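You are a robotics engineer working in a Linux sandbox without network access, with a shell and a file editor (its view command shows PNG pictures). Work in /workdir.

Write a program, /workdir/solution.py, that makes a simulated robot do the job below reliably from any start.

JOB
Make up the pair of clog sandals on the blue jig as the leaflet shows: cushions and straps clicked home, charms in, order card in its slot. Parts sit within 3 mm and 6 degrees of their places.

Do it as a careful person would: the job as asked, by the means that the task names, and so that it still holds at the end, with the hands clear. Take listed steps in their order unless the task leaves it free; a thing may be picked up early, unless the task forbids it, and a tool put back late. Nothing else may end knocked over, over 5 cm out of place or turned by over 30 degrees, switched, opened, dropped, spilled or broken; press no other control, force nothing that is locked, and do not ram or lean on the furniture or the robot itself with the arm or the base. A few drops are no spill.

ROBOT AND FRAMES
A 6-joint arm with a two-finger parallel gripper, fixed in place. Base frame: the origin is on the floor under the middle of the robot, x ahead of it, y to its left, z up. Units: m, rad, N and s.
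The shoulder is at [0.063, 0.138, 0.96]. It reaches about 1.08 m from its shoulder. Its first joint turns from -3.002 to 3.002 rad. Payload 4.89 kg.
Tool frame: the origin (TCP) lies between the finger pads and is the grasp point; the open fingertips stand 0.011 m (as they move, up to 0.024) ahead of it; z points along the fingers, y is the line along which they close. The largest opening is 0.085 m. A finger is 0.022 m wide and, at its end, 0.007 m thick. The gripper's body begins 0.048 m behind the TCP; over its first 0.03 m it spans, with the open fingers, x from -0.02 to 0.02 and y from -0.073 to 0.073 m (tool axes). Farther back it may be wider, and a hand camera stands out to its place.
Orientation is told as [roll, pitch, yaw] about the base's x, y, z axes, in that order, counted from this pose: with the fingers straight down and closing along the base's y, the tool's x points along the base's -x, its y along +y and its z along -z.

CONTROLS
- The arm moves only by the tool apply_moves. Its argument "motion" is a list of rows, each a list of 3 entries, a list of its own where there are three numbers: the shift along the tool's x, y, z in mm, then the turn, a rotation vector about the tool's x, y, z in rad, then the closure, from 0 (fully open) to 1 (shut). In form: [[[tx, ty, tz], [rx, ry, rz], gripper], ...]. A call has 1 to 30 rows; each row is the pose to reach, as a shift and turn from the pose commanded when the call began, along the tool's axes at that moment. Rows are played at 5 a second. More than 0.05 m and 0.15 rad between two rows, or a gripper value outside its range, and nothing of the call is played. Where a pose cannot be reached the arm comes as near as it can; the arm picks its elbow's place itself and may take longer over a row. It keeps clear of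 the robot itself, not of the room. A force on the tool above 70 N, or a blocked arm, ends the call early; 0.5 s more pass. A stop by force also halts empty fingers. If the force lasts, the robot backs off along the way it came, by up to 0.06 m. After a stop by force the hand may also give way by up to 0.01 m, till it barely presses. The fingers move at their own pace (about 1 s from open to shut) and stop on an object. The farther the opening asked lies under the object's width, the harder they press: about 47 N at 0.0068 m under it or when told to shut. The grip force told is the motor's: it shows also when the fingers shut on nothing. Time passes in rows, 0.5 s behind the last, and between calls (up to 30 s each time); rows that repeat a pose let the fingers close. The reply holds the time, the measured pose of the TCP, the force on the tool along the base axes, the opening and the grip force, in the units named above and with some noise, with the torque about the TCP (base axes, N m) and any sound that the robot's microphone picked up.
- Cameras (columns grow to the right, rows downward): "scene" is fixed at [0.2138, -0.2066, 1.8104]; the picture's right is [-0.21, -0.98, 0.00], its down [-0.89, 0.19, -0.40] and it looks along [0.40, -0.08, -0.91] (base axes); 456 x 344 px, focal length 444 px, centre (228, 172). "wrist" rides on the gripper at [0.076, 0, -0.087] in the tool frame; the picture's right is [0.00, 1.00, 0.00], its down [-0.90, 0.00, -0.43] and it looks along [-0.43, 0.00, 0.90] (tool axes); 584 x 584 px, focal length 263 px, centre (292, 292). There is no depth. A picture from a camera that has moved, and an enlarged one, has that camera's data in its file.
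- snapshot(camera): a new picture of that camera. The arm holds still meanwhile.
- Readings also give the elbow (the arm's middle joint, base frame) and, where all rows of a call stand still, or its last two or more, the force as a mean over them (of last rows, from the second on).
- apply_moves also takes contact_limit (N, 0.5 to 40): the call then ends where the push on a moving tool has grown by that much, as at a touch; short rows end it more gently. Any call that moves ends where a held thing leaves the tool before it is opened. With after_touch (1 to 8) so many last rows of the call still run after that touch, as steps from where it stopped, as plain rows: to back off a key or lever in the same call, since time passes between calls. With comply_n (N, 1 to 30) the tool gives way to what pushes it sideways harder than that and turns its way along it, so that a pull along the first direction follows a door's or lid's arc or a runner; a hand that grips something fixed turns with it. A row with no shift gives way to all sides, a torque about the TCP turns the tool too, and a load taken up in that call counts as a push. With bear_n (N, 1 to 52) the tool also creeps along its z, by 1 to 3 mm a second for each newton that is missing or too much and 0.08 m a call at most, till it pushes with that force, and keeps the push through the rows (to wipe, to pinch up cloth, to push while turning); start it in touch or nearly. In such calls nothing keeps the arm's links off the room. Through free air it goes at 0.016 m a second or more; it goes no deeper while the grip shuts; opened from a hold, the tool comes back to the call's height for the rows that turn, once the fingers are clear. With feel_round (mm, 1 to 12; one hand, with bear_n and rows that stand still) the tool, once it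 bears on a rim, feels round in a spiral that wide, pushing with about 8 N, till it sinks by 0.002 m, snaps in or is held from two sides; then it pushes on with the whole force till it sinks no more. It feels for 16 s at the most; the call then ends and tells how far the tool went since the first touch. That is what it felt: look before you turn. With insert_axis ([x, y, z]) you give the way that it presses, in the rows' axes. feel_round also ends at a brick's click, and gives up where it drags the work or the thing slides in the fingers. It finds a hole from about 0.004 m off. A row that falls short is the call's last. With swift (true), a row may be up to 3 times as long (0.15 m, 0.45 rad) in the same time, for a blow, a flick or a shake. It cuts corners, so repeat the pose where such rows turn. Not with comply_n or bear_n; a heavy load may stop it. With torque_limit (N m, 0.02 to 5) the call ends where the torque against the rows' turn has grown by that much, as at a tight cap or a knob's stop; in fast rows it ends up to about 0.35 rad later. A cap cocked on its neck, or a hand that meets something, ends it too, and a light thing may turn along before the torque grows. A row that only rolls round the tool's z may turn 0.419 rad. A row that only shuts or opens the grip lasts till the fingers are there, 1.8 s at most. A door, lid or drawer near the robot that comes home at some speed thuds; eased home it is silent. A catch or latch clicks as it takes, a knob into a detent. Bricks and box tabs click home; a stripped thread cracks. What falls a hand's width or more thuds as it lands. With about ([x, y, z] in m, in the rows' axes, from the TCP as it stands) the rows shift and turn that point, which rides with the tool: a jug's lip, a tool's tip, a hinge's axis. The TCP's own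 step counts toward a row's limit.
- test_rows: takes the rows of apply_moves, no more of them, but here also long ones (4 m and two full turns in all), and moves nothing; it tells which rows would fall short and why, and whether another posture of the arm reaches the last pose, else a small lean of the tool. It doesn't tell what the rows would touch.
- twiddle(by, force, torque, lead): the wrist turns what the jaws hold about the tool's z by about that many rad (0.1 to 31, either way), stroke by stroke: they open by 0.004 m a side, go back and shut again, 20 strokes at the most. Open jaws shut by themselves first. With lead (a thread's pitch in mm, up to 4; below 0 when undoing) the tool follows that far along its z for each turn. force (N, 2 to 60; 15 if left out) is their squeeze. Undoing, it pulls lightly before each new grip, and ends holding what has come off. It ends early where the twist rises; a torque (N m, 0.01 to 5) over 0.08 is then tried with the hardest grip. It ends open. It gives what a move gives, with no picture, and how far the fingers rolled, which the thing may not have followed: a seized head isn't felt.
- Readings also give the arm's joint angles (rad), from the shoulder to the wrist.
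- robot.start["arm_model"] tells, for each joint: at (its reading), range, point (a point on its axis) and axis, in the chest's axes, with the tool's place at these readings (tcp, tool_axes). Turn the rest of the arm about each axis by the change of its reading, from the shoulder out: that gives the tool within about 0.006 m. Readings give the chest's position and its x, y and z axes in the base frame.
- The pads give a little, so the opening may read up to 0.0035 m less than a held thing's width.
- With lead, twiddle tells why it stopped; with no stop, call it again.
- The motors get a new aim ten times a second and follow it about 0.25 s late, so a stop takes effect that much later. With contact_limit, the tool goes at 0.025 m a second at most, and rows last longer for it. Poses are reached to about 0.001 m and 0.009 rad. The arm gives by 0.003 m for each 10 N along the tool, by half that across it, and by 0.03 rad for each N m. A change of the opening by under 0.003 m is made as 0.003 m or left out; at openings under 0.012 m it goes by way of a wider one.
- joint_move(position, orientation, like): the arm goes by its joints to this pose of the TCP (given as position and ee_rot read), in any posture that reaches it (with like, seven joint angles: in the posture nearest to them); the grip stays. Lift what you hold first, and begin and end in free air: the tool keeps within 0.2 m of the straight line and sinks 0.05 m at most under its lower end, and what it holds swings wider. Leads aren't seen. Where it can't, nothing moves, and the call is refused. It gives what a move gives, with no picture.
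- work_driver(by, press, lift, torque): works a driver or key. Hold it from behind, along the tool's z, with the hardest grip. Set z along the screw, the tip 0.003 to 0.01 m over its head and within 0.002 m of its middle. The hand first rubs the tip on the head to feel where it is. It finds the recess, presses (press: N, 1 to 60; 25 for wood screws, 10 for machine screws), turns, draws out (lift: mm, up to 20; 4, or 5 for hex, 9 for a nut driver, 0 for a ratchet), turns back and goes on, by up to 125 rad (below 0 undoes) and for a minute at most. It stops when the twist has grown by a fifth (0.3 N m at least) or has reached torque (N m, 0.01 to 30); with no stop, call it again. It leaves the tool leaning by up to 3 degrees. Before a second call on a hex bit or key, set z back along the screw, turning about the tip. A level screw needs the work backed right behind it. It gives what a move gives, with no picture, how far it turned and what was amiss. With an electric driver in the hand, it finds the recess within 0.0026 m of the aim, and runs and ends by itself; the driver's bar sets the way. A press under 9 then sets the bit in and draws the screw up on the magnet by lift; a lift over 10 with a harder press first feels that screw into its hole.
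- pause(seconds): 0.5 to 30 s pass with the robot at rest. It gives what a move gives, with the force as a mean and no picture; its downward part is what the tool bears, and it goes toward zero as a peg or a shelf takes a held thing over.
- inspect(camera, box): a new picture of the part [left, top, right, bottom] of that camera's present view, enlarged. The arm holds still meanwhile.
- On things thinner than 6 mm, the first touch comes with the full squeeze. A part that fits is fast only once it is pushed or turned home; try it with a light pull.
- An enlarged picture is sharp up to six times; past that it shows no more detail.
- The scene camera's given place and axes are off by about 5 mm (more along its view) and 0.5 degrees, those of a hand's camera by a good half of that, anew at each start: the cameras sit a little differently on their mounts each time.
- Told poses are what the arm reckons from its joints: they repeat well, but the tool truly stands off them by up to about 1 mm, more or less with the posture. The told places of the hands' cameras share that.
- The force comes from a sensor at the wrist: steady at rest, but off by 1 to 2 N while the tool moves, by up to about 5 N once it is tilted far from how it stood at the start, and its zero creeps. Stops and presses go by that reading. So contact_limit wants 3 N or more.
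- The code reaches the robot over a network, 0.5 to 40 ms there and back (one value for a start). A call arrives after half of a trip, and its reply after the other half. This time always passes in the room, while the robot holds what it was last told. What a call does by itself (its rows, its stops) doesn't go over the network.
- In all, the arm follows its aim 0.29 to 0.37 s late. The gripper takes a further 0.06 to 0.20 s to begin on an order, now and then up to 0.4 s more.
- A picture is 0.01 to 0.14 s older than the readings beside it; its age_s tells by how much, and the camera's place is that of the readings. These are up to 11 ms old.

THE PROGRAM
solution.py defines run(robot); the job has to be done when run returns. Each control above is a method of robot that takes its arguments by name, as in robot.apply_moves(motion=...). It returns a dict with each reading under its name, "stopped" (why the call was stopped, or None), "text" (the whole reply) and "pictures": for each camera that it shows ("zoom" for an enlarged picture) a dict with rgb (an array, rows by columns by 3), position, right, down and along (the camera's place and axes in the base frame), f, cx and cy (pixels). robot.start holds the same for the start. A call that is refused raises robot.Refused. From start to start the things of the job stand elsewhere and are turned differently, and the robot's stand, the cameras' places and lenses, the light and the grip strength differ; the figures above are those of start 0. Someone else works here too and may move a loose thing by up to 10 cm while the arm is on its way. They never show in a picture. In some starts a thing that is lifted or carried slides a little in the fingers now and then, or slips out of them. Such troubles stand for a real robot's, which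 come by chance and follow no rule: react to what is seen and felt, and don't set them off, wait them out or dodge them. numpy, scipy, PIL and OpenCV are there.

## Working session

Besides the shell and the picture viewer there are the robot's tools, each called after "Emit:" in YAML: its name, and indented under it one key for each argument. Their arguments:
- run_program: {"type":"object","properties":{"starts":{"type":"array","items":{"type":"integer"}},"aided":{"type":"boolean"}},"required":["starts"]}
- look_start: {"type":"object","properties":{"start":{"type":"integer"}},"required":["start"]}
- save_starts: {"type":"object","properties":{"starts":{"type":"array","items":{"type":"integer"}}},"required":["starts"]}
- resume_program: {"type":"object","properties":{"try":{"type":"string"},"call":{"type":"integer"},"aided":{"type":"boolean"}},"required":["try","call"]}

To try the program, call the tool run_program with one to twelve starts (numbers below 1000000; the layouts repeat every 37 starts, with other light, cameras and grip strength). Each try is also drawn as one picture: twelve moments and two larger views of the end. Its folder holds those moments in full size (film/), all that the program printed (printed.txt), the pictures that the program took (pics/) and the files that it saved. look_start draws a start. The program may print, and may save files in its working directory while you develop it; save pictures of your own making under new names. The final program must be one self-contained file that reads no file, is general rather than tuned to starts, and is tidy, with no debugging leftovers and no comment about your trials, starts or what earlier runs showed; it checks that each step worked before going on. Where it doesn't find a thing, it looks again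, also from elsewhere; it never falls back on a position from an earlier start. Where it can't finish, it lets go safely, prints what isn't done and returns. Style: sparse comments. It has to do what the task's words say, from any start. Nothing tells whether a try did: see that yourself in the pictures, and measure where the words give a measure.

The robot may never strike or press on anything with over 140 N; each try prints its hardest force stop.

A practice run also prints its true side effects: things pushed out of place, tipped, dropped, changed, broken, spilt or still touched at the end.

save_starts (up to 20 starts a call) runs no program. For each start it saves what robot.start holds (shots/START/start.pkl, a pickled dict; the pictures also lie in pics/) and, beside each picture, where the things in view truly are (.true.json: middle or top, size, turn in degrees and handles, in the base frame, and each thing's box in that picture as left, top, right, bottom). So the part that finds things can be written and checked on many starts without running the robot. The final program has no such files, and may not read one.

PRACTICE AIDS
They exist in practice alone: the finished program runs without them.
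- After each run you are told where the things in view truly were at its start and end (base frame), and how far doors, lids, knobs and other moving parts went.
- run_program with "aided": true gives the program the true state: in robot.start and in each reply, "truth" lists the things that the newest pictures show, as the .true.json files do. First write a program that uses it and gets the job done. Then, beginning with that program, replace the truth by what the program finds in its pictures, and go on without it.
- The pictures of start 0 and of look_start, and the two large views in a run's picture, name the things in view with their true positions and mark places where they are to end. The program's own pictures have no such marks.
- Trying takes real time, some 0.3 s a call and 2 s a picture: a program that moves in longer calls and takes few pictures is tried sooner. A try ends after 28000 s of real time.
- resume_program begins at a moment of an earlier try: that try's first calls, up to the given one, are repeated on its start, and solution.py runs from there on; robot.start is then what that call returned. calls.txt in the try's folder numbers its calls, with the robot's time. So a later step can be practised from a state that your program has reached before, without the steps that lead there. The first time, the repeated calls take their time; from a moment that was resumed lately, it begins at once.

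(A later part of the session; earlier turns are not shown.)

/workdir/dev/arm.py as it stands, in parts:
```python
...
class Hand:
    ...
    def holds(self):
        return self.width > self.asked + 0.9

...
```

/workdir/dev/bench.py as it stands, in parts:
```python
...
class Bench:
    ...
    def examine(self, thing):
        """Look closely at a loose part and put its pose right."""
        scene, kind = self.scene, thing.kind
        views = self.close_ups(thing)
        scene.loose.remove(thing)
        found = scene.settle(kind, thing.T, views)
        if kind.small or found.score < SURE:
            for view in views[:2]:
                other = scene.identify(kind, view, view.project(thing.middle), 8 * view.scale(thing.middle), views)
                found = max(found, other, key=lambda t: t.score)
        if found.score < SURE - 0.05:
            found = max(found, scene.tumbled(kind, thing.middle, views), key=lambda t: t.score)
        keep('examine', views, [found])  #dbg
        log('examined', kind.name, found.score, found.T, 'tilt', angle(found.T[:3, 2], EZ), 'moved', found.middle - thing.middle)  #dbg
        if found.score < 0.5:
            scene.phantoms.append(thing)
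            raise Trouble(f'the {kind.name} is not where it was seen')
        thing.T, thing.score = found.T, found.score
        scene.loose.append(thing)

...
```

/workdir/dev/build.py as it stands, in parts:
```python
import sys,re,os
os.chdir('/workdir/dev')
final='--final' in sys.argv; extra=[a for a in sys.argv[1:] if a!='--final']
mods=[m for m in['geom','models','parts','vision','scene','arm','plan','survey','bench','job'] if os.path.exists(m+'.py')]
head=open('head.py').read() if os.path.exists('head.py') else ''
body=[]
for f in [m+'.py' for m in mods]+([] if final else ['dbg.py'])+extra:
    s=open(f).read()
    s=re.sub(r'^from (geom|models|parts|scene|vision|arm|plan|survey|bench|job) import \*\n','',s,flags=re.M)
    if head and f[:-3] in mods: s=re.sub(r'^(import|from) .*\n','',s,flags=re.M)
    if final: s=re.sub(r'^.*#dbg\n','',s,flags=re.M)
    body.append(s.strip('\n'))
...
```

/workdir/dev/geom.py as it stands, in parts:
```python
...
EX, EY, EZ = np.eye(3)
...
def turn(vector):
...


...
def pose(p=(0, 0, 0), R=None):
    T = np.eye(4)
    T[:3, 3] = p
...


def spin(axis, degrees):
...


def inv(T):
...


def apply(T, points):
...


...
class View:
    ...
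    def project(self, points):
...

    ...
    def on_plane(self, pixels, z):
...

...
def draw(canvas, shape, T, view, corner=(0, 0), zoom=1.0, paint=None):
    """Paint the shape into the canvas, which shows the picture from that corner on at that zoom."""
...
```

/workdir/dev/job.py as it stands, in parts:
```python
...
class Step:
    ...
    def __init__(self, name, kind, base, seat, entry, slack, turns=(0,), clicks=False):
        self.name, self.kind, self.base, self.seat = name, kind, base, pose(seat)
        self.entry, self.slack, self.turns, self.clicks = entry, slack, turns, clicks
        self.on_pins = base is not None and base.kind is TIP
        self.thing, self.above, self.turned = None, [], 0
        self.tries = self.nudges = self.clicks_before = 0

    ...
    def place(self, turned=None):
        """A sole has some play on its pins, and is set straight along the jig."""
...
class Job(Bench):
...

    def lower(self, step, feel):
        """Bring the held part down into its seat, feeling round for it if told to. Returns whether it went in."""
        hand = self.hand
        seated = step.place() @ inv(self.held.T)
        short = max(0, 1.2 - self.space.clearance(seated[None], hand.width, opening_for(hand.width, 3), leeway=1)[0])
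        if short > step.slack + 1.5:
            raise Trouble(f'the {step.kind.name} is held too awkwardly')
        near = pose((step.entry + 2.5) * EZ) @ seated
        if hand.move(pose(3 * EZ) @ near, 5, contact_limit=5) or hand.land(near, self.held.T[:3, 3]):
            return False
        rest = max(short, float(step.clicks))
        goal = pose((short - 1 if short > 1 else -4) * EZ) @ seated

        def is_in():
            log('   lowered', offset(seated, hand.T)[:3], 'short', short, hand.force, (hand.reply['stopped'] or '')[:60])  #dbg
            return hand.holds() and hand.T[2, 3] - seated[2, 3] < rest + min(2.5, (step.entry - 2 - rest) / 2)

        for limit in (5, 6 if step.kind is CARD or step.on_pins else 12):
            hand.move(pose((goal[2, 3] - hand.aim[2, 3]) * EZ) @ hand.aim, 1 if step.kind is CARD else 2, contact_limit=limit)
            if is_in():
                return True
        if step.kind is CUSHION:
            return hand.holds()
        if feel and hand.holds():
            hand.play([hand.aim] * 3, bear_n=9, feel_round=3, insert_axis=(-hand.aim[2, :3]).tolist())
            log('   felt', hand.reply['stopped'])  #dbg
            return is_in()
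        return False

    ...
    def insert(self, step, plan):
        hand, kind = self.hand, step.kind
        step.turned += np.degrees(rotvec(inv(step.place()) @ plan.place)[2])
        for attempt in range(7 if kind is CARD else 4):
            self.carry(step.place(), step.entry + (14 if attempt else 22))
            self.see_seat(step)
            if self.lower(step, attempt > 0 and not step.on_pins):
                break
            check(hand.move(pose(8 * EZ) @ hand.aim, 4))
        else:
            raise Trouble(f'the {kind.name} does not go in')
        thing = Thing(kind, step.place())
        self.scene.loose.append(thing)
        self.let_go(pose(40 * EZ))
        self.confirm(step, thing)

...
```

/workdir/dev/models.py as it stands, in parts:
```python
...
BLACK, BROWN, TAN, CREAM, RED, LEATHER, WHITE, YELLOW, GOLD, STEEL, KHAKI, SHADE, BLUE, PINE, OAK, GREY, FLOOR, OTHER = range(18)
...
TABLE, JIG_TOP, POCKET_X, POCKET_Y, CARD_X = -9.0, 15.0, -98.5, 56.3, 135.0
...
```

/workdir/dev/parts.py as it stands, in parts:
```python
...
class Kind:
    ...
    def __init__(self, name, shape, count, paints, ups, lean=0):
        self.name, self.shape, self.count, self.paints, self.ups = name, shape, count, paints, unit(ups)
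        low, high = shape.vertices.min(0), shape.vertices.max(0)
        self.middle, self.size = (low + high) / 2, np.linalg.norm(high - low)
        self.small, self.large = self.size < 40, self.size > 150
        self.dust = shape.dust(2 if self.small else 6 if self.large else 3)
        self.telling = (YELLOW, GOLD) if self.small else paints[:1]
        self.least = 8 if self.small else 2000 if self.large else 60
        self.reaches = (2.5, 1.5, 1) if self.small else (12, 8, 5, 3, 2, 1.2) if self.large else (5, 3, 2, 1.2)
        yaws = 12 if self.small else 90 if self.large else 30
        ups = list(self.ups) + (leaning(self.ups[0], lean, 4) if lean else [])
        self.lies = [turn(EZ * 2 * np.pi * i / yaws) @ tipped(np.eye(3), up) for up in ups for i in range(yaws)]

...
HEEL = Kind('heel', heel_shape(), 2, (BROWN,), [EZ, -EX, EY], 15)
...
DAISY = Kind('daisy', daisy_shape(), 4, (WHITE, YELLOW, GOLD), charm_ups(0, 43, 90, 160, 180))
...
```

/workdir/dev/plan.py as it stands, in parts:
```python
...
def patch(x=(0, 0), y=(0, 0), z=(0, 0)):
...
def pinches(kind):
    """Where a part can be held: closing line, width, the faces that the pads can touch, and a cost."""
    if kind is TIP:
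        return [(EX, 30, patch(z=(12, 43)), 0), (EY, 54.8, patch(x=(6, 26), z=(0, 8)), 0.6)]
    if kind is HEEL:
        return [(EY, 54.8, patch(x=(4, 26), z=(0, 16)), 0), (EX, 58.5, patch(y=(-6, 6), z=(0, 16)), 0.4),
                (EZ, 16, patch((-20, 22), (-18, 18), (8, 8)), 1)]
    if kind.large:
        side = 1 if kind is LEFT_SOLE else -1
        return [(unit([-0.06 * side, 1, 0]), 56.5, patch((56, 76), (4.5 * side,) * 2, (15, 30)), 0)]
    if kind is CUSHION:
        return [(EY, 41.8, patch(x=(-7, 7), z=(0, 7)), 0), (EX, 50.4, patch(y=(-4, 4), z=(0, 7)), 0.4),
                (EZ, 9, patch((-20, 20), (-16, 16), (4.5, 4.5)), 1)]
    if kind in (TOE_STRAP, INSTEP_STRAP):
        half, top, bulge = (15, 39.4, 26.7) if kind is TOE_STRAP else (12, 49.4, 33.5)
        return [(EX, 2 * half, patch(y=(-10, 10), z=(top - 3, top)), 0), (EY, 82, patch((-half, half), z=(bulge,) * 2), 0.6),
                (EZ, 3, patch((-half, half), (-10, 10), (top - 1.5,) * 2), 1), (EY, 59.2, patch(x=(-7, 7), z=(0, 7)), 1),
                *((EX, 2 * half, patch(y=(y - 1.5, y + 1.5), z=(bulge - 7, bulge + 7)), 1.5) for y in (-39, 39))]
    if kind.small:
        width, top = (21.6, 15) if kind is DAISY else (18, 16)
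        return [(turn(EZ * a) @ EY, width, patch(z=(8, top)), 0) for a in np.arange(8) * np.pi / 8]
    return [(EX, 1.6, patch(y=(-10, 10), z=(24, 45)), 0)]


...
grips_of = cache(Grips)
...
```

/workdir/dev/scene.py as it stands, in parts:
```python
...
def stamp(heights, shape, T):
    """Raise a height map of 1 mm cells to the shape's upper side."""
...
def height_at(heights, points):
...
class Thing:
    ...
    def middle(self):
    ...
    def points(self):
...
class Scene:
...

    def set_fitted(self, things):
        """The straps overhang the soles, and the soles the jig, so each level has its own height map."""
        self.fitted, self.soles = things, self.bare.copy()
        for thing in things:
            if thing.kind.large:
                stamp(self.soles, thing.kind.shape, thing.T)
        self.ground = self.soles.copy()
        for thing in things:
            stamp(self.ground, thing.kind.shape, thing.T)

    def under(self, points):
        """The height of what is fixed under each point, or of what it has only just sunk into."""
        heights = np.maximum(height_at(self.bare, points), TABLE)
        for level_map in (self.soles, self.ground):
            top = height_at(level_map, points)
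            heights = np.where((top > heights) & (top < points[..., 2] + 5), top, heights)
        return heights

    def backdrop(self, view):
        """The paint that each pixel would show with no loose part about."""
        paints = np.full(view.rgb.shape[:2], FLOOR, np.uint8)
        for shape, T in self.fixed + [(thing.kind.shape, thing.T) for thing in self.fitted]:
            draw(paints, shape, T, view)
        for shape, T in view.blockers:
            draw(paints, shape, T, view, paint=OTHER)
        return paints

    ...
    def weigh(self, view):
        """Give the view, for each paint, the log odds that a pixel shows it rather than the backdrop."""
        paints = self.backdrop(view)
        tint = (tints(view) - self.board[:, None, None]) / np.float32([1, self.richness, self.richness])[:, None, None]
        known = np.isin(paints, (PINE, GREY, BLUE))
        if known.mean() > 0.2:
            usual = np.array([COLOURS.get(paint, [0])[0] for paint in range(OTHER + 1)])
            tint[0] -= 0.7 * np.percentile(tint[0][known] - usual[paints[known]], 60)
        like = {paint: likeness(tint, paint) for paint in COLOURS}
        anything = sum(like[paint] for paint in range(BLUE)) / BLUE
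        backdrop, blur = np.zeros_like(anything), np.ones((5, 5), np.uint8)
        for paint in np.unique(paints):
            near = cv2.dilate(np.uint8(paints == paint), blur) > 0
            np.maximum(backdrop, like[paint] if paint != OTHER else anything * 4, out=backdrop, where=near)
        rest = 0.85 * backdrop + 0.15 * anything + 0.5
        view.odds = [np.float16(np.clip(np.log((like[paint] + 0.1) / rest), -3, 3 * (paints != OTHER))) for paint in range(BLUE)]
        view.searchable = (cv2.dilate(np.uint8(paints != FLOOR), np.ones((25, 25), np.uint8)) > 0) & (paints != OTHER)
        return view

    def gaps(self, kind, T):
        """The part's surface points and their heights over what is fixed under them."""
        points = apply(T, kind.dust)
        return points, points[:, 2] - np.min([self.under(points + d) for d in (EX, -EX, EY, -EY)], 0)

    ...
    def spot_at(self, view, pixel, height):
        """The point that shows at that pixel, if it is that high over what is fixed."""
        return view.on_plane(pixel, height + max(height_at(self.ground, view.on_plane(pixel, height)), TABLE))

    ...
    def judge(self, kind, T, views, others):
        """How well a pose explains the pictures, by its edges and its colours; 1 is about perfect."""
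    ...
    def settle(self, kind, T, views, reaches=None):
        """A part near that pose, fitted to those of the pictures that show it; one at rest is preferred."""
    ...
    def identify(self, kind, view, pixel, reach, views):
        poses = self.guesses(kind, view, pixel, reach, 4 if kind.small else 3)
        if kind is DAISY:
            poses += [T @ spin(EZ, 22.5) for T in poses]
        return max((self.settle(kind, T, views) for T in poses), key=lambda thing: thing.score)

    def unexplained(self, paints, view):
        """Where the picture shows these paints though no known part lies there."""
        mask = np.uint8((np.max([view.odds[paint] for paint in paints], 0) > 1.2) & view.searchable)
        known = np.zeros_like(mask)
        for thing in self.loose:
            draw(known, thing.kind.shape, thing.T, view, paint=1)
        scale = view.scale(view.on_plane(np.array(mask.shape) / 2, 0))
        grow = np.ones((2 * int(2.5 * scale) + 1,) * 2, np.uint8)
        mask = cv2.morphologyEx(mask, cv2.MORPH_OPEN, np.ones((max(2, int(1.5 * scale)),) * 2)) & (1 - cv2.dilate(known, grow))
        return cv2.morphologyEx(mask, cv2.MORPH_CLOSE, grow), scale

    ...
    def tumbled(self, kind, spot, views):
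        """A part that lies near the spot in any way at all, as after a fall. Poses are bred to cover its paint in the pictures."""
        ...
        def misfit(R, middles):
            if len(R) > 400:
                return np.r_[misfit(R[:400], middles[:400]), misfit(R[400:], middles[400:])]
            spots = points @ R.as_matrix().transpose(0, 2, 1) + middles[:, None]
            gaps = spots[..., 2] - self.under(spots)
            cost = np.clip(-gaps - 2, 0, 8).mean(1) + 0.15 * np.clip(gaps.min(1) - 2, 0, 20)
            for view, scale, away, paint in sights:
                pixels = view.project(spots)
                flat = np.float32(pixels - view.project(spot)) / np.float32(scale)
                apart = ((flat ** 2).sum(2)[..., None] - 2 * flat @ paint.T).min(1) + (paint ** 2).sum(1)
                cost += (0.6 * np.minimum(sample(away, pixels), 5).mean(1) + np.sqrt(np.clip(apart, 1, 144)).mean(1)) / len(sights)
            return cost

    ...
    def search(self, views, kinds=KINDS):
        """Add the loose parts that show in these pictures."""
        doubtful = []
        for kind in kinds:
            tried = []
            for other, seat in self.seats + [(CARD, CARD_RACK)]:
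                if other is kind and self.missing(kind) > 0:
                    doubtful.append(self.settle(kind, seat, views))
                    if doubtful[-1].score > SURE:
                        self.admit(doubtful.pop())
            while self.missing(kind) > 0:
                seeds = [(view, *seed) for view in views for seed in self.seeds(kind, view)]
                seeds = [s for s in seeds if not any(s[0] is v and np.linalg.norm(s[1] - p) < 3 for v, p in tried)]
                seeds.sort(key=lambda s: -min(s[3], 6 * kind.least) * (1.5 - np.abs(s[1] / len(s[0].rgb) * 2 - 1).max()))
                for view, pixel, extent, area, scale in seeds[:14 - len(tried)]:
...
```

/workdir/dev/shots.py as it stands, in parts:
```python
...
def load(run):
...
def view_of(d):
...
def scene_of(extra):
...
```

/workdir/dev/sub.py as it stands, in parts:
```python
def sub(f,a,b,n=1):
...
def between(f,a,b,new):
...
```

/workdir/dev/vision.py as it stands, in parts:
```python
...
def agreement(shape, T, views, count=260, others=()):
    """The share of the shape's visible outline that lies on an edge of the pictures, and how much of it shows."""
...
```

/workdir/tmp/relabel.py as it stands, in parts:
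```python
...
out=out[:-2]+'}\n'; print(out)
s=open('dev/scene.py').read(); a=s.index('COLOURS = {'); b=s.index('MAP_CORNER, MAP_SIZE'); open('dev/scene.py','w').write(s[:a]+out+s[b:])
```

View /workdir/tmp/a.png

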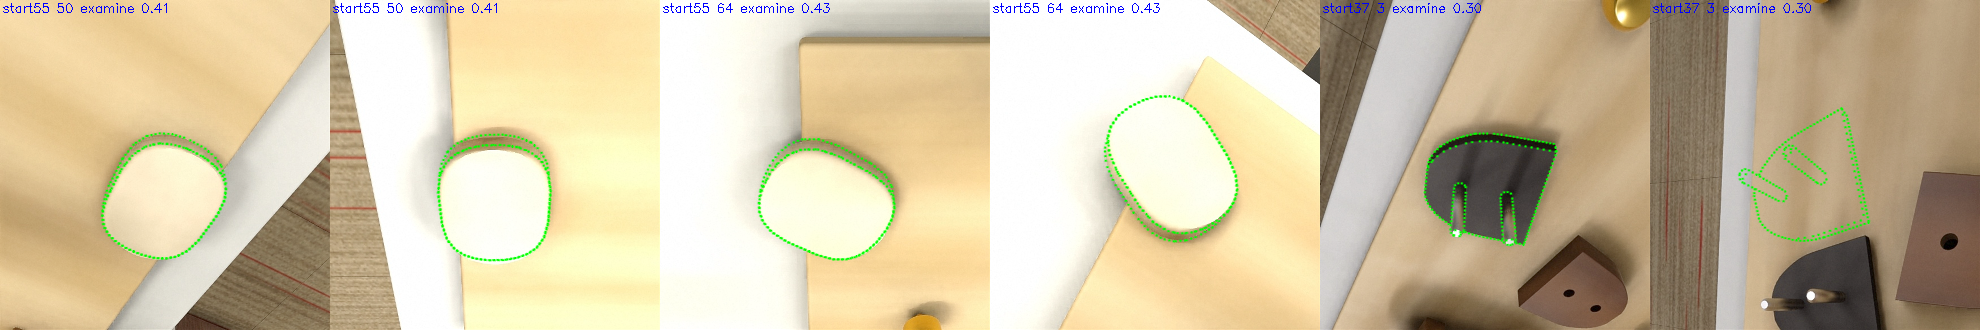

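```bash
cd /workdir; cat tmp/d1.py; cat dev/shots.py; cat dev/sub.py; cat tmp/alldet.sh; sed -n 1,140p dev/geom.py
```

```text
import sys,time; sys.path.insert(0,'/workdir/dev')
from shots import *
def built(sc,n):
    steps=leaflet_steps()
    for s in steps[:n]: s.thing=Thing(s.kind,s.place())
    sc.set_fitted([s.thing for s in steps[:n]])
e,S=load('024_start55'); sc=scene_of(e); built(sc,8)
views=[sc.weigh(view_of(d)) for d in S[121][1]]
k,T,s=S[121][2][0]
print(sc.settle(k,T,views).score)
e,S=load('024_start50'); sc=scene_of(e); built(sc,13)
views=[sc.weigh(view_of(d)) for d in S[185][1]]
ims=[]
for v in views:
    for pixel,extent,area,scale in sc.seeds(DAISY,v):
        t=time.time()
        th=sc.identify(DAISY,v,pixel,(abs(DAISY.size-extent)/2+4)*scale,views); print('identify',th.score,th.middle.round(1),sc.spot_at(v,pixel,20).round(1),time.time()-t)
        th=sc.tumbled(DAISY,sc.spot_at(v,pixel,10),views); print('tumbled',th.score,th.middle.round(1),th.T[2,:3].round(2),time.time()-t)
        ims+=[over(w,[(DAISY,th.T)],400,crop=(np.array([35,-8,25.]),50)) for w in views]
grid(ims,4)
import sys, pickle; sys.path.insert(0,'/workdir/dev')
from job import *
K={k.name:k for k in KINDS+[JIG_KIND]}
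def load(run):
    extra,shots=pickle.load(open(f'/workdir/runs/{run}/shots.pkl','rb'))
    out={}
    for n,name,data,things in shots:
        out[n]=(name,data,[(K[a],T,s) for a,T,s in things])
    return extra,out
def view_of(d):
    v=View(dict(rgb=cv2.imdecode(d['jpg'],1),f=d['f'],cx=d['cx'],cy=d['cy']),d['T'])
    v.tool,v.width=d['tool'],d['width']; v.blockers=[(pads_shape(v.width),v.tool),(linkage_shape(v.width),v.tool)]
    return v
def over(v,things,size=330,label='',crop=None):
    im=(255*(v.rgb/255.)**.8).astype(np.uint8)
    M=np.float32([[size/len(im),0,0],[0,size/len(im),0]])
    if crop is not None:
        c,r=crop; p=v.project(c); z=size/(2*r*v.scale(c)); M=np.float32([[z,0,size/2-z*p[0]],[0,z,size/2-z*p[1]]])
    im=cv2.warpAffine(im,M,(size,size),flags=cv2.INTER_CUBIC)
    for k,T,*_ in things:
        sh=getattr(k,'shape',k)
        kk,part,kind=edge_points(sh,T,v,200)
        if len(kk):
            for q in edge_frame(sh,T,v,kk,part)[1]: cv2.circle(im,tuple(np.int32((M@np.r_[q,1])*16)),9,(0,255,0),-1,cv2.LINE_AA,4)
    cv2.putText(im,label,(2,12),0,.42,(0,0,255))
    return im
def grid(ims,nc,name='/workdir/tmp/a.png'):
    ims=list(ims)
    while len(ims)%nc: ims.append(ims[0]*0)
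    cv2.imwrite(name,np.vstack([np.hstack(ims[i:i+nc]) for i in range(0,len(ims),nc)])[...,::-1])
def scene_of(extra):
    sc=Scene(); sc.board,sc.richness=extra['board'],extra['richness']; sc.fix(LEAFLET,extra['leaflet']); return sc
if __name__=='__main__':
    # shots.py run:n,n run:n ... [-s size] [-c cols]
    a=sys.argv[1:]; size=int(a[a.index('-s')+1]) if '-s' in a else 330; nc=int(a[a.index('-c')+1]) if '-c' in a else 4
    ims=[]
    for spec in a:
        if ':' not in spec: continue
        run,ns=spec.split(':'); e,S=load(run)
        for n in map(int,ns.split(',')):
            name,data,things=S[n]
            for d in data: ims.append(over(view_of(d),things,size,'%s %d %s %s'%(run[4:],n,name,' '.join('%.2f'%t[2] for t in things[:1]))))
    grid(ims,min(nc,len(ims)))
def sub(f,a,b,n=1):
    f='/workdir/dev/'+f; s=open(f).read(); assert a in s,(f,a); open(f,'w').write(s.replace(a,b) if n==0 else s.replace(a,b,n))
def between(f,a,b,new):
    f='/workdir/dev/'+f; s=open(f).read(); i=s.index(a); j=s.index(b,i+1) if b else len(s); open(f,'w').write(s[:i]+new+s[j:])
export OMP_NUM_THREADS=1 OPENBLAS_NUM_THREADS=1; cd /workdir; (python3 tmp/det.py 0 1 2 3 4 > tmp/o1 2>&1 & python3 tmp/det.py 5 6 7 8 9 > tmp/o2 2>&1; wait); cat tmp/o1 tmp/o2
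from copy import copy
import numpy as np
import cv2
from scipy.spatial.transform import Rotation

EX, EY, EZ = np.eye(3)
NEAREST = 30.0


def unit(v):
    v = np.asarray(v, float)
    return v / np.maximum(np.linalg.norm(v, axis=-1, keepdims=True), 1e-12)


def turn(vector):
    return cv2.Rodrigues(np.asarray(vector, float))[0]


def rotvec(R):
    return Rotation.from_matrix(R[:3, :3]).as_rotvec()


def pose(p=(0, 0, 0), R=None):
    T = np.eye(4)
    T[:3, 3] = p
    if R is not None:
        T[:3, :3] = R
    return T


def spin(axis, degrees):
    return pose(R=turn(unit(axis) * np.radians(degrees)))


def inv(T):
    return pose(-T[:3, :3].T @ T[:3, 3], T[:3, :3].T)


def apply(T, points):
    return np.asarray(points, float) @ T[:3, :3].T + T[:3, 3]


def nudge(T, step):
    """Shift T by step[:3] and turn it about its own origin by step[3:], in the outer axes."""
    return pose(T[:3, 3] + step[:3], turn(step[3:]) @ T[:3, :3])


def offset(A, B):
    """The nudge that takes A to B."""
    return np.r_[B[:3, 3] - A[:3, 3], rotvec(B[:3, :3] @ A[:3, :3].T)]


def angle(a, b):
    return np.degrees(np.arccos(np.clip(np.dot(unit(a), unit(b)), -1, 1)))


def level(outline, z):
    outline = np.asarray(outline, float)
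    return np.c_[outline, np.full(len(outline), float(z))]


def circle(r, x=0.0, y=0.0, n=20):
    a = np.arange(n) * 2 * np.pi / n
    return np.c_[x + r * np.cos(a), y + r * np.sin(a)]


def rectangle(x0, x1, y0, y1):
    return np.array([[x0, y0], [x1, y0], [x1, y1], [x0, y1]], float)


def lattice(xs, ys, zs):
    return np.stack(np.meshgrid(xs, ys, zs), -1).reshape(-1, 3).astype(float)


class Shape:
    """A triangle mesh with its edges and the outlines of marks and holes on it."""

    def __init__(self):
        self.triangles, self.paints, self.lines = [], [], []

    def loft(self, rings, paint=0):
        rings = np.array(rings, float)
        m, n = rings.shape[:2]
        V = rings.reshape(-1, 3)
        faces = [[i * n + j, i * n + (j + 1) % n, (i + 1) * n + (j + 1) % n, (i + 1) * n + j]
                 for i in range(m - 1) for j in range(n)]
        faces += [list(range(n))[::-1], list(range((m - 1) * n, m * n))]
        areas = [np.cross(V[f], np.roll(V[f], -1, 0)).sum(0) for f in faces]
        sign = np.sign(sum(a @ V[f[0]] for a, f in zip(areas, faces)))
        sides = {}
        for f, area in zip(faces, areas):
            f = f if sign > 0 else f[::-1]
            if len(f) == 4:
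                self.triangles += [V[f[:3]], V[[f[0], f[2], f[3]]]]
            else:
                self.triangles += [np.array([V[f].mean(0), V[a], V[b]]) for a, b in zip(f, f[1:] + f[:1])]
            for a, b in zip(f, f[1:] + f[:1]):
                sides.setdefault((min(a, b), max(a, b)), []).append(unit(area * sign))
        self.paints += [paint] * (len(self.triangles) - len(self.paints))
        for (a, b), (n1, n2) in sides.items():
            self.lines.append(np.r_[V[a], V[b], n1, n2, n1 @ n2 < 0.6, paint])
        return self

    def box(self, x0, x1, y0, y1, z0, z1, paint=0):
        return self.loft([level(rectangle(x0, x1, y0, y1), z) for z in (z0, z1)], paint)

    def lathe(self, profile, x=0.0, y=0.0, n=20, paint=0):
        return self.loft([level(circle(r, x, y, n), z) for r, z in profile], paint)

    def mark(self, ring, normal=EZ, closed=True):
        for a, b in list(zip(ring, np.roll(ring, -1, 0)))[:None if closed else -1]:
            self.lines.append(np.r_[a, b, normal, normal, 2, -1])
        return self

    def done(self):
        self.triangles, self.paints = np.array(self.triangles), np.array(self.paints)
        lines = np.array(self.lines)
        self.a, self.b, self.n1, self.n2 = (lines[:, i:i + 3] for i in (0, 3, 6, 9))
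        self.crease, self.paint = lines[:, 12].astype(int), lines[:, 13].astype(int)
        t = self.triangles
        self.normals = np.cross(t[:, 1] - t[:, 0], t[:, 2] - t[:, 0])
        self.vertices = np.unique(t.reshape(-1, 3).round(3), axis=0)
        volumes = np.linalg.det(t)
        self.centroid = volumes @ t.sum(1) / (4 * volumes.sum())
        return self

    def dust(self, step):
        """Points all over the surface, about that far apart, the corners among them."""
        points = [self.vertices]
        for t in self.triangles:
            n = int(np.linalg.norm(t - np.roll(t, 1, 0), axis=1).max() / step * 1.5) + 1
            points.append(np.array([(i, j, n - i - j) for i in range(n + 1) for j in range(n + 1 - i)]) / n @ t)
        points = np.concatenate(points)
        return points[np.unique(np.rint(points / step), axis=0, return_index=True)[1]]

    def hides(self, eye, points, slack=0.4):
        """Which points this shape hides from the eye, all in the shape's frame."""
        front = np.einsum('ij,ij->i', self.normals, eye - self.triangles[:, 0]) > 0
        t, normals = self.triangles[front] - eye, self.normals[front]
        rays = points - eye
```

```bash
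cd /workdir; cat > tmp/d2.py <<'E'
import sys,time; sys.path.insert(0,'/workdir/dev')
from shots import *
e,S=load('025_start55'); sc=scene_of(e)
for n in (50,64):
    views=[sc.weigh(view_of(d)) for d in S[n][1]]
    k,T,s=S[n][2][0]
    print(n,sc.judge(k,T,views,[]),agreement(k.shape,T,views))
    for v in views:
        p=np.int32(v.project(apply(T,[0,0,9]))); print(v.rgb[p[1],p[0]],[float(v.odds[c][p[1],p[0]]) for c in (CREAM,WHITE,SHADE)], (v.rgb.max(2)>=253).mean())
e,S=load('025_start49'); sc=scene_of(e)
for n,rnd in ((19,17),(35,32),(40,38),(48,38)):
    sc.loose=[Thing(k,T,s) for k,T,s in S[rnd][2] if k is not HEEL]
    views=[sc.weigh(view_of(d)) for d in S[n][1]]
    k,T,s=S[n][2][0]
    out=[]
    for P in [spin(a,180) for a in (EX,EY,EZ)]+[spin(EZ,90),spin(EZ,-90)]:
        out.append(sc.settle(k,T@pose(k.middle)@P@pose(-k.middle),views).score)
    t=time.time()
    print(n,s,np.round(out,2),'tumbled',sc.tumbled(k,apply(T,k.middle),views).score,time.time()-t)
for n in (17,36,37,49,50):
    sc.loose=[Thing(k,T,s) for k,T,s in S[n][2] if k is not HEEL]
    views=[sc.weigh(view_of(d)) for d in S[n][1]]
    sc.search(views,[HEEL]); print(n,[(t.score,t.middle.round(0)) for t in sc.loose if t.kind is HEEL])
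E
OMP_NUM_THREADS=1 python3 tmp/d2.py
```

```text
50 0.37982905740685524 (np.float64(0.4601719347564107), 1.0)
[255 239 198] [3.0, 0.320556640625, 0.53369140625] 0.048610785325577034
[255 255 244] [-2.05859375, 3.0, -0.362548828125] 0.7326274863951961
64 0.4269204994453673 (np.float64(0.5001313902604526), 1.0)
[255 255 225] [2.333984375, 3.0, 1.2373046875] 0.48438672827922685
[252 253 233] [-0.85205078125, 3.0, -0.02532958984375] 0.7368819196847438
19 0.5759030408293937 [0.58 0.93 0.93 0.59 0.49] tumbled 0.5343000233606852 2.5596866607666016
35 0.4171267947051981 [0.42 0.3  0.3  0.3  0.25] tumbled 0.3500428896057719 2.2650821208953857
40 0.5294148292176144 [0.52 0.62 0.62 0.52 0.58] tumbled 0.5361294069868096 2.405062437057495
48 0.4246734888441053 [0.42 0.33 0.33 0.36 0.41] tumbled 0.3685124405450329 2.1678812503814697
17 [(np.float64(0.5803001876638381), array([-44., 167.,  14.]))]
36 [(np.float64(0.5599676337745777), array([-50., 164.,   8.])), (np.float64(0.4211994930020866), array([-44., 156.,  29.]))]
37 [(np.float64(0.48469638659224534), array([-48., 166.,   8.]))]
49 [(np.float64(0.7035146865672625), array([-98.,  55.,  29.])), (np.float64(0.5739833458680302), array([-42., 166.,  16.]))]
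50 [(np.float64(0.6855313490780021), array([-78.,  62.,  49.])), (np.float64(0.48844522034731264), array([-45., 165.,   8.]))]
```

```bash
cd /workdir/dev; cat > e1.py <<'E'
from sub import *
between('scene.py','    def set_fitted(self, things):','    def backdrop(self','''    def set_fitted(self, things):
        """The straps overhang the soles, and the soles the jig, so each level has its own height map."""
        self.fitted, self.soles, self.ground = things, self.bare.copy(), self.bare.copy()
        for thing in things + self.loose:
            if thing.kind.large:
                stamp(self.soles, thing.kind.shape, thing.T)
        for thing in things:
            stamp(self.ground, thing.kind.shape, thing.T)

    def under(self, kind, points):
        """The height of what could bear each point of a part, or of what it has only just sunk into."""
        heights = np.maximum(height_at(self.bare, points), TABLE)
        for level_map in (self.soles, self.ground)[kind.large:]:
            top = height_at(level_map, points)
            heights = np.where((top > heights) & (top < points[..., 2] + 5), top, heights)
        return heights

''')
sub('scene.py','self.under(points + d)','self.under(kind, points + d)')
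sub('scene.py','self.under(spots)','self.under(kind, spots)')
sub('scene.py','''        return view.on_plane(pixel, height + max(height_at(self.ground, view.on_plane(pixel, height)), TABLE))''','''        spot = view.on_plane(pixel, height)
        return view.on_plane(pixel, height + max(height_at(self.ground, spot), height_at(self.soles, spot), TABLE))''')
sub('scene.py','''        mask = np.uint8((np.max([view.odds[paint] for paint in paints], 0) > 1.2) & view.searchable)
        known = np.zeros_like(mask)
        for thing in self.loose:
            draw(known, thing.kind.shape, thing.T, view, paint=1)
''','''        odds = np.max([view.odds[paint] for paint in paints], 0)
        mask = np.uint8((odds > 1.2) & view.searchable)
        known = np.zeros_like(mask)
        for thing in sorted(self.loose, key=lambda thing: -thing.kind.size):
            draw(known, thing.kind.shape, thing.T, view, paint=1 + thing.kind.large)
        known = np.uint8((known == 1) | (known == 2) & (odds < view.odds[TAN] + 2))
''')
sub('scene.py','''            tried = []
            for other, seat''','''            tried = []
            self.set_fitted(self.fitted)
            for other, seat''')
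sub('scene.py','''        anything = sum(''','''        burnt_out = view.rgb[..., 1] > 248
        like[CREAM] = np.where(burnt_out, np.maximum(like[CREAM], like[WHITE]), like[CREAM])
        anything = sum(''')
sub('scene.py','''        return max((self.settle(kind, T, views) for T in poses), key=lambda thing: thing.score)

    def missing(''','''        return self.either_way(max((self.settle(kind, T, views) for T in poses), key=lambda thing: thing.score), views)

    def either_way(self, thing, views):
        """Much the same outline fits a part turned over or end for end."""
        middle = pose(thing.kind.middle)
        turned = [self.settle(thing.kind, thing.T @ middle @ spin(axis, 180) @ inv(middle), views) for axis in (EX, EY, EZ)]
        return max([thing] + turned, key=lambda thing: thing.score)

    def missing(''')
sub('bench.py','''            found = max(found, scene.tumbled(kind, thing.middle, views), key=lambda t: t.score)''','''            found = max(scene.either_way(found, views), scene.tumbled(kind, thing.middle, views), key=lambda t: t.score)''')
sub('parts.py','self.small, self.large = self.size < 40, self.size > 150','self.small, self.large = bool(self.size < 40), bool(self.size > 150)')
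E
python3 e1.py; rm e1.py; cd ..; sed -i 's/^    views=\[sc.weigh(view_of(d)) for d in S\[n\]\[1\]\]/    sc.set_fitted([]); views=[sc.weigh(view_of(d)) for d in S[n][1]]/' tmp/d2.py;  OMP_NUM_THREADS=1 python3 tmp/d2.py
```

```text
50 0.6181567721182541 (np.float64(0.4601719347564107), 1.0)
[255 239 198] [3.0, 0.320556640625, 0.53369140625] 0.048610785325577034
[255 255 244] [3.0, 3.0, -1.013671875] 0.7326274863951961
64 0.5494668743705619 (np.float64(0.5001313902604526), 1.0)
[255 255 225] [3.0, 3.0, 0.8359375] 0.48438672827922685
[252 253 233] [3.0, 3.0, -0.67919921875] 0.7368819196847438
19 0.5759030408293937 [0.58 0.93 0.93 0.63 0.53] tumbled 0.9319689340262731 2.45524263381958
35 0.4171267947051981 [0.34 0.28 0.28 0.27 0.25] tumbled 0.7497042977577386 2.479874849319458
40 0.5294148292176144 [0.51 0.62 0.62 0.51 0.57] tumbled 0.8655191067342358 2.1727020740509033
48 0.4246734888441053 [0.39 0.32 0.32 0.34 0.32] tumbled 0.8287573717513179 2.240365743637085
17 [(np.float64(0.8848762480061927), array([-44., 162.,  29.]))]
36 [(np.float64(0.8710476029127644), array([-44., 162.,  29.]))]
37 [(np.float64(0.8608391390933934), array([-44., 162.,  28.]))]
49 [(np.float64(0.703484240750475), array([-98.,  55.,  29.])), (np.float64(0.8681788057510201), array([-45., 161.,  27.]))]
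50 [(np.float64(0.6855313490780021), array([-78.,  62.,  49.])), (np.float64(0.8278822527512341), array([-44., 162.,  27.]))]
```

```bash
cd /workdir/dev; cat > e1.py <<'E'
from sub import *
sub('plan.py','''        return [(turn(EZ * a) @ EY, width, patch(z=(8, top)), 0) for a in np.arange(8) * np.pi / 8]''','''        return ([(turn(EZ * a) @ EY, width, patch(z=(8, top)), 0) for a in np.arange(8) * np.pi / 8]
                + [(turn(EZ * a) @ EY, 5.2, patch(z=(1, 7)), 2) for a in np.arange(4) * np.pi / 4])''')
sub('job.py','''    def lower(self, step, feel):
        """Bring the held part down into its seat, feeling round for it if told to. Returns whether it went in."""
        hand = self.hand
        seated = step.place() @ inv(self.held.T)
''','''    def lower(self, step, again):
        """Bring the held part down into its seat; after a miss, feel round for it or aim a little aside. Returns whether it went in."""
        hand = self.hand
        aside = np.r_[self.dice.normal(0, 0.7, 2), 0] * (again > 1 and step.on_pins)
        seated = pose(aside) @ step.place() @ inv(self.held.T)
''')
sub('job.py','if feel and hand.holds():','if again and not step.on_pins and hand.holds():')
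sub('job.py','if self.lower(step, attempt > 0 and not step.on_pins):','if self.lower(step, attempt + 2 * (step.on_pins and step.misses > 3)):')
E
sed -n '/def insert/,/self.confirm/p' job.py >/dev/null
cat > e2.py <<'E'
from sub import *
sub('job.py','''    def lower(self, step, again):''','''    def lower(self, step):''')
sub('job.py','(again > 1 and step.on_pins)','(step.on_pins and step.misses > 1)')
sub('job.py','if again and not step.on_pins and hand.holds():','if step.misses and not step.on_pins and hand.holds():')
sub('job.py','''            if self.lower(step, attempt + 2 * (step.on_pins and step.misses > 3)):
                break
''','''            if self.lower(step):
                break
            step.misses += 1
''')
sub('job.py','self.tries = self.nudges = self.clicks_before = 0','self.tries = self.misses = self.nudges = self.clicks_before = 0')
E
python3 e1.py; python3 e2.py; rm e1.py e2.py; cd ..; python3 dev/build.py; python3 tmp/names.py; cat > tmp/g1.py <<'E'
import sys,time; sys.path.insert(0,'/workdir/dev')
from shots import *
t=time.time(); g=grips_of(DAISY); print(len(g.poses),[(w,(g.widths==w).sum()) for w in np.unique(g.widths)],time.time()-t)
i=np.nonzero(g.widths==5.2)[0][::2]
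for k in i[:400:25]: print((g.poses[k][:3,3]+g.poses[k][:3,2]*24.2).round(1),g.poses[k][:3,2].round(2),g.costs[k].round(2))
E
OMP_NUM_THREADS=1 python3 tmp/g1.py
```

```text
2323 lines
undefined set()
unused set() set()
50412 [(np.float64(5.2), np.int64(588)), (np.float64(21.6), np.int64(49824))] 1.0122244358062744
[-8.   0.   5.5] [0. 0. 1.] 2.54
[ 6.4  0.  -0.8] [0.61 0.   0.79] 3.17
[-16.5   0.   -4. ] [-1.  0. -0.] 2.31
[0. 0. 4.] [0. 0. 1.] 2.72
[ 1.1  1.1 -4. ] [0.71 0.71 0.  ] 2.92
[-13.8 -13.8  -4. ] [-0.71 -0.71 -0.  ] 2.36
[0. 0. 4.] [0. 0. 1.] 2.72
[ 0.  3. -4.] [0. 1. 0.] 2.23
[-0.  -2.6 -3.7] [-0.   -0.99  0.13] 2.81
[-2.8  2.8  5.5] [0. 0. 1.] 2.28
[-3.2  3.2 -4. ] [-0.71  0.71  0.  ] 2.2
[ 4.5 -4.5 -0.8] [ 0.43 -0.43  0.79] 3.17
```

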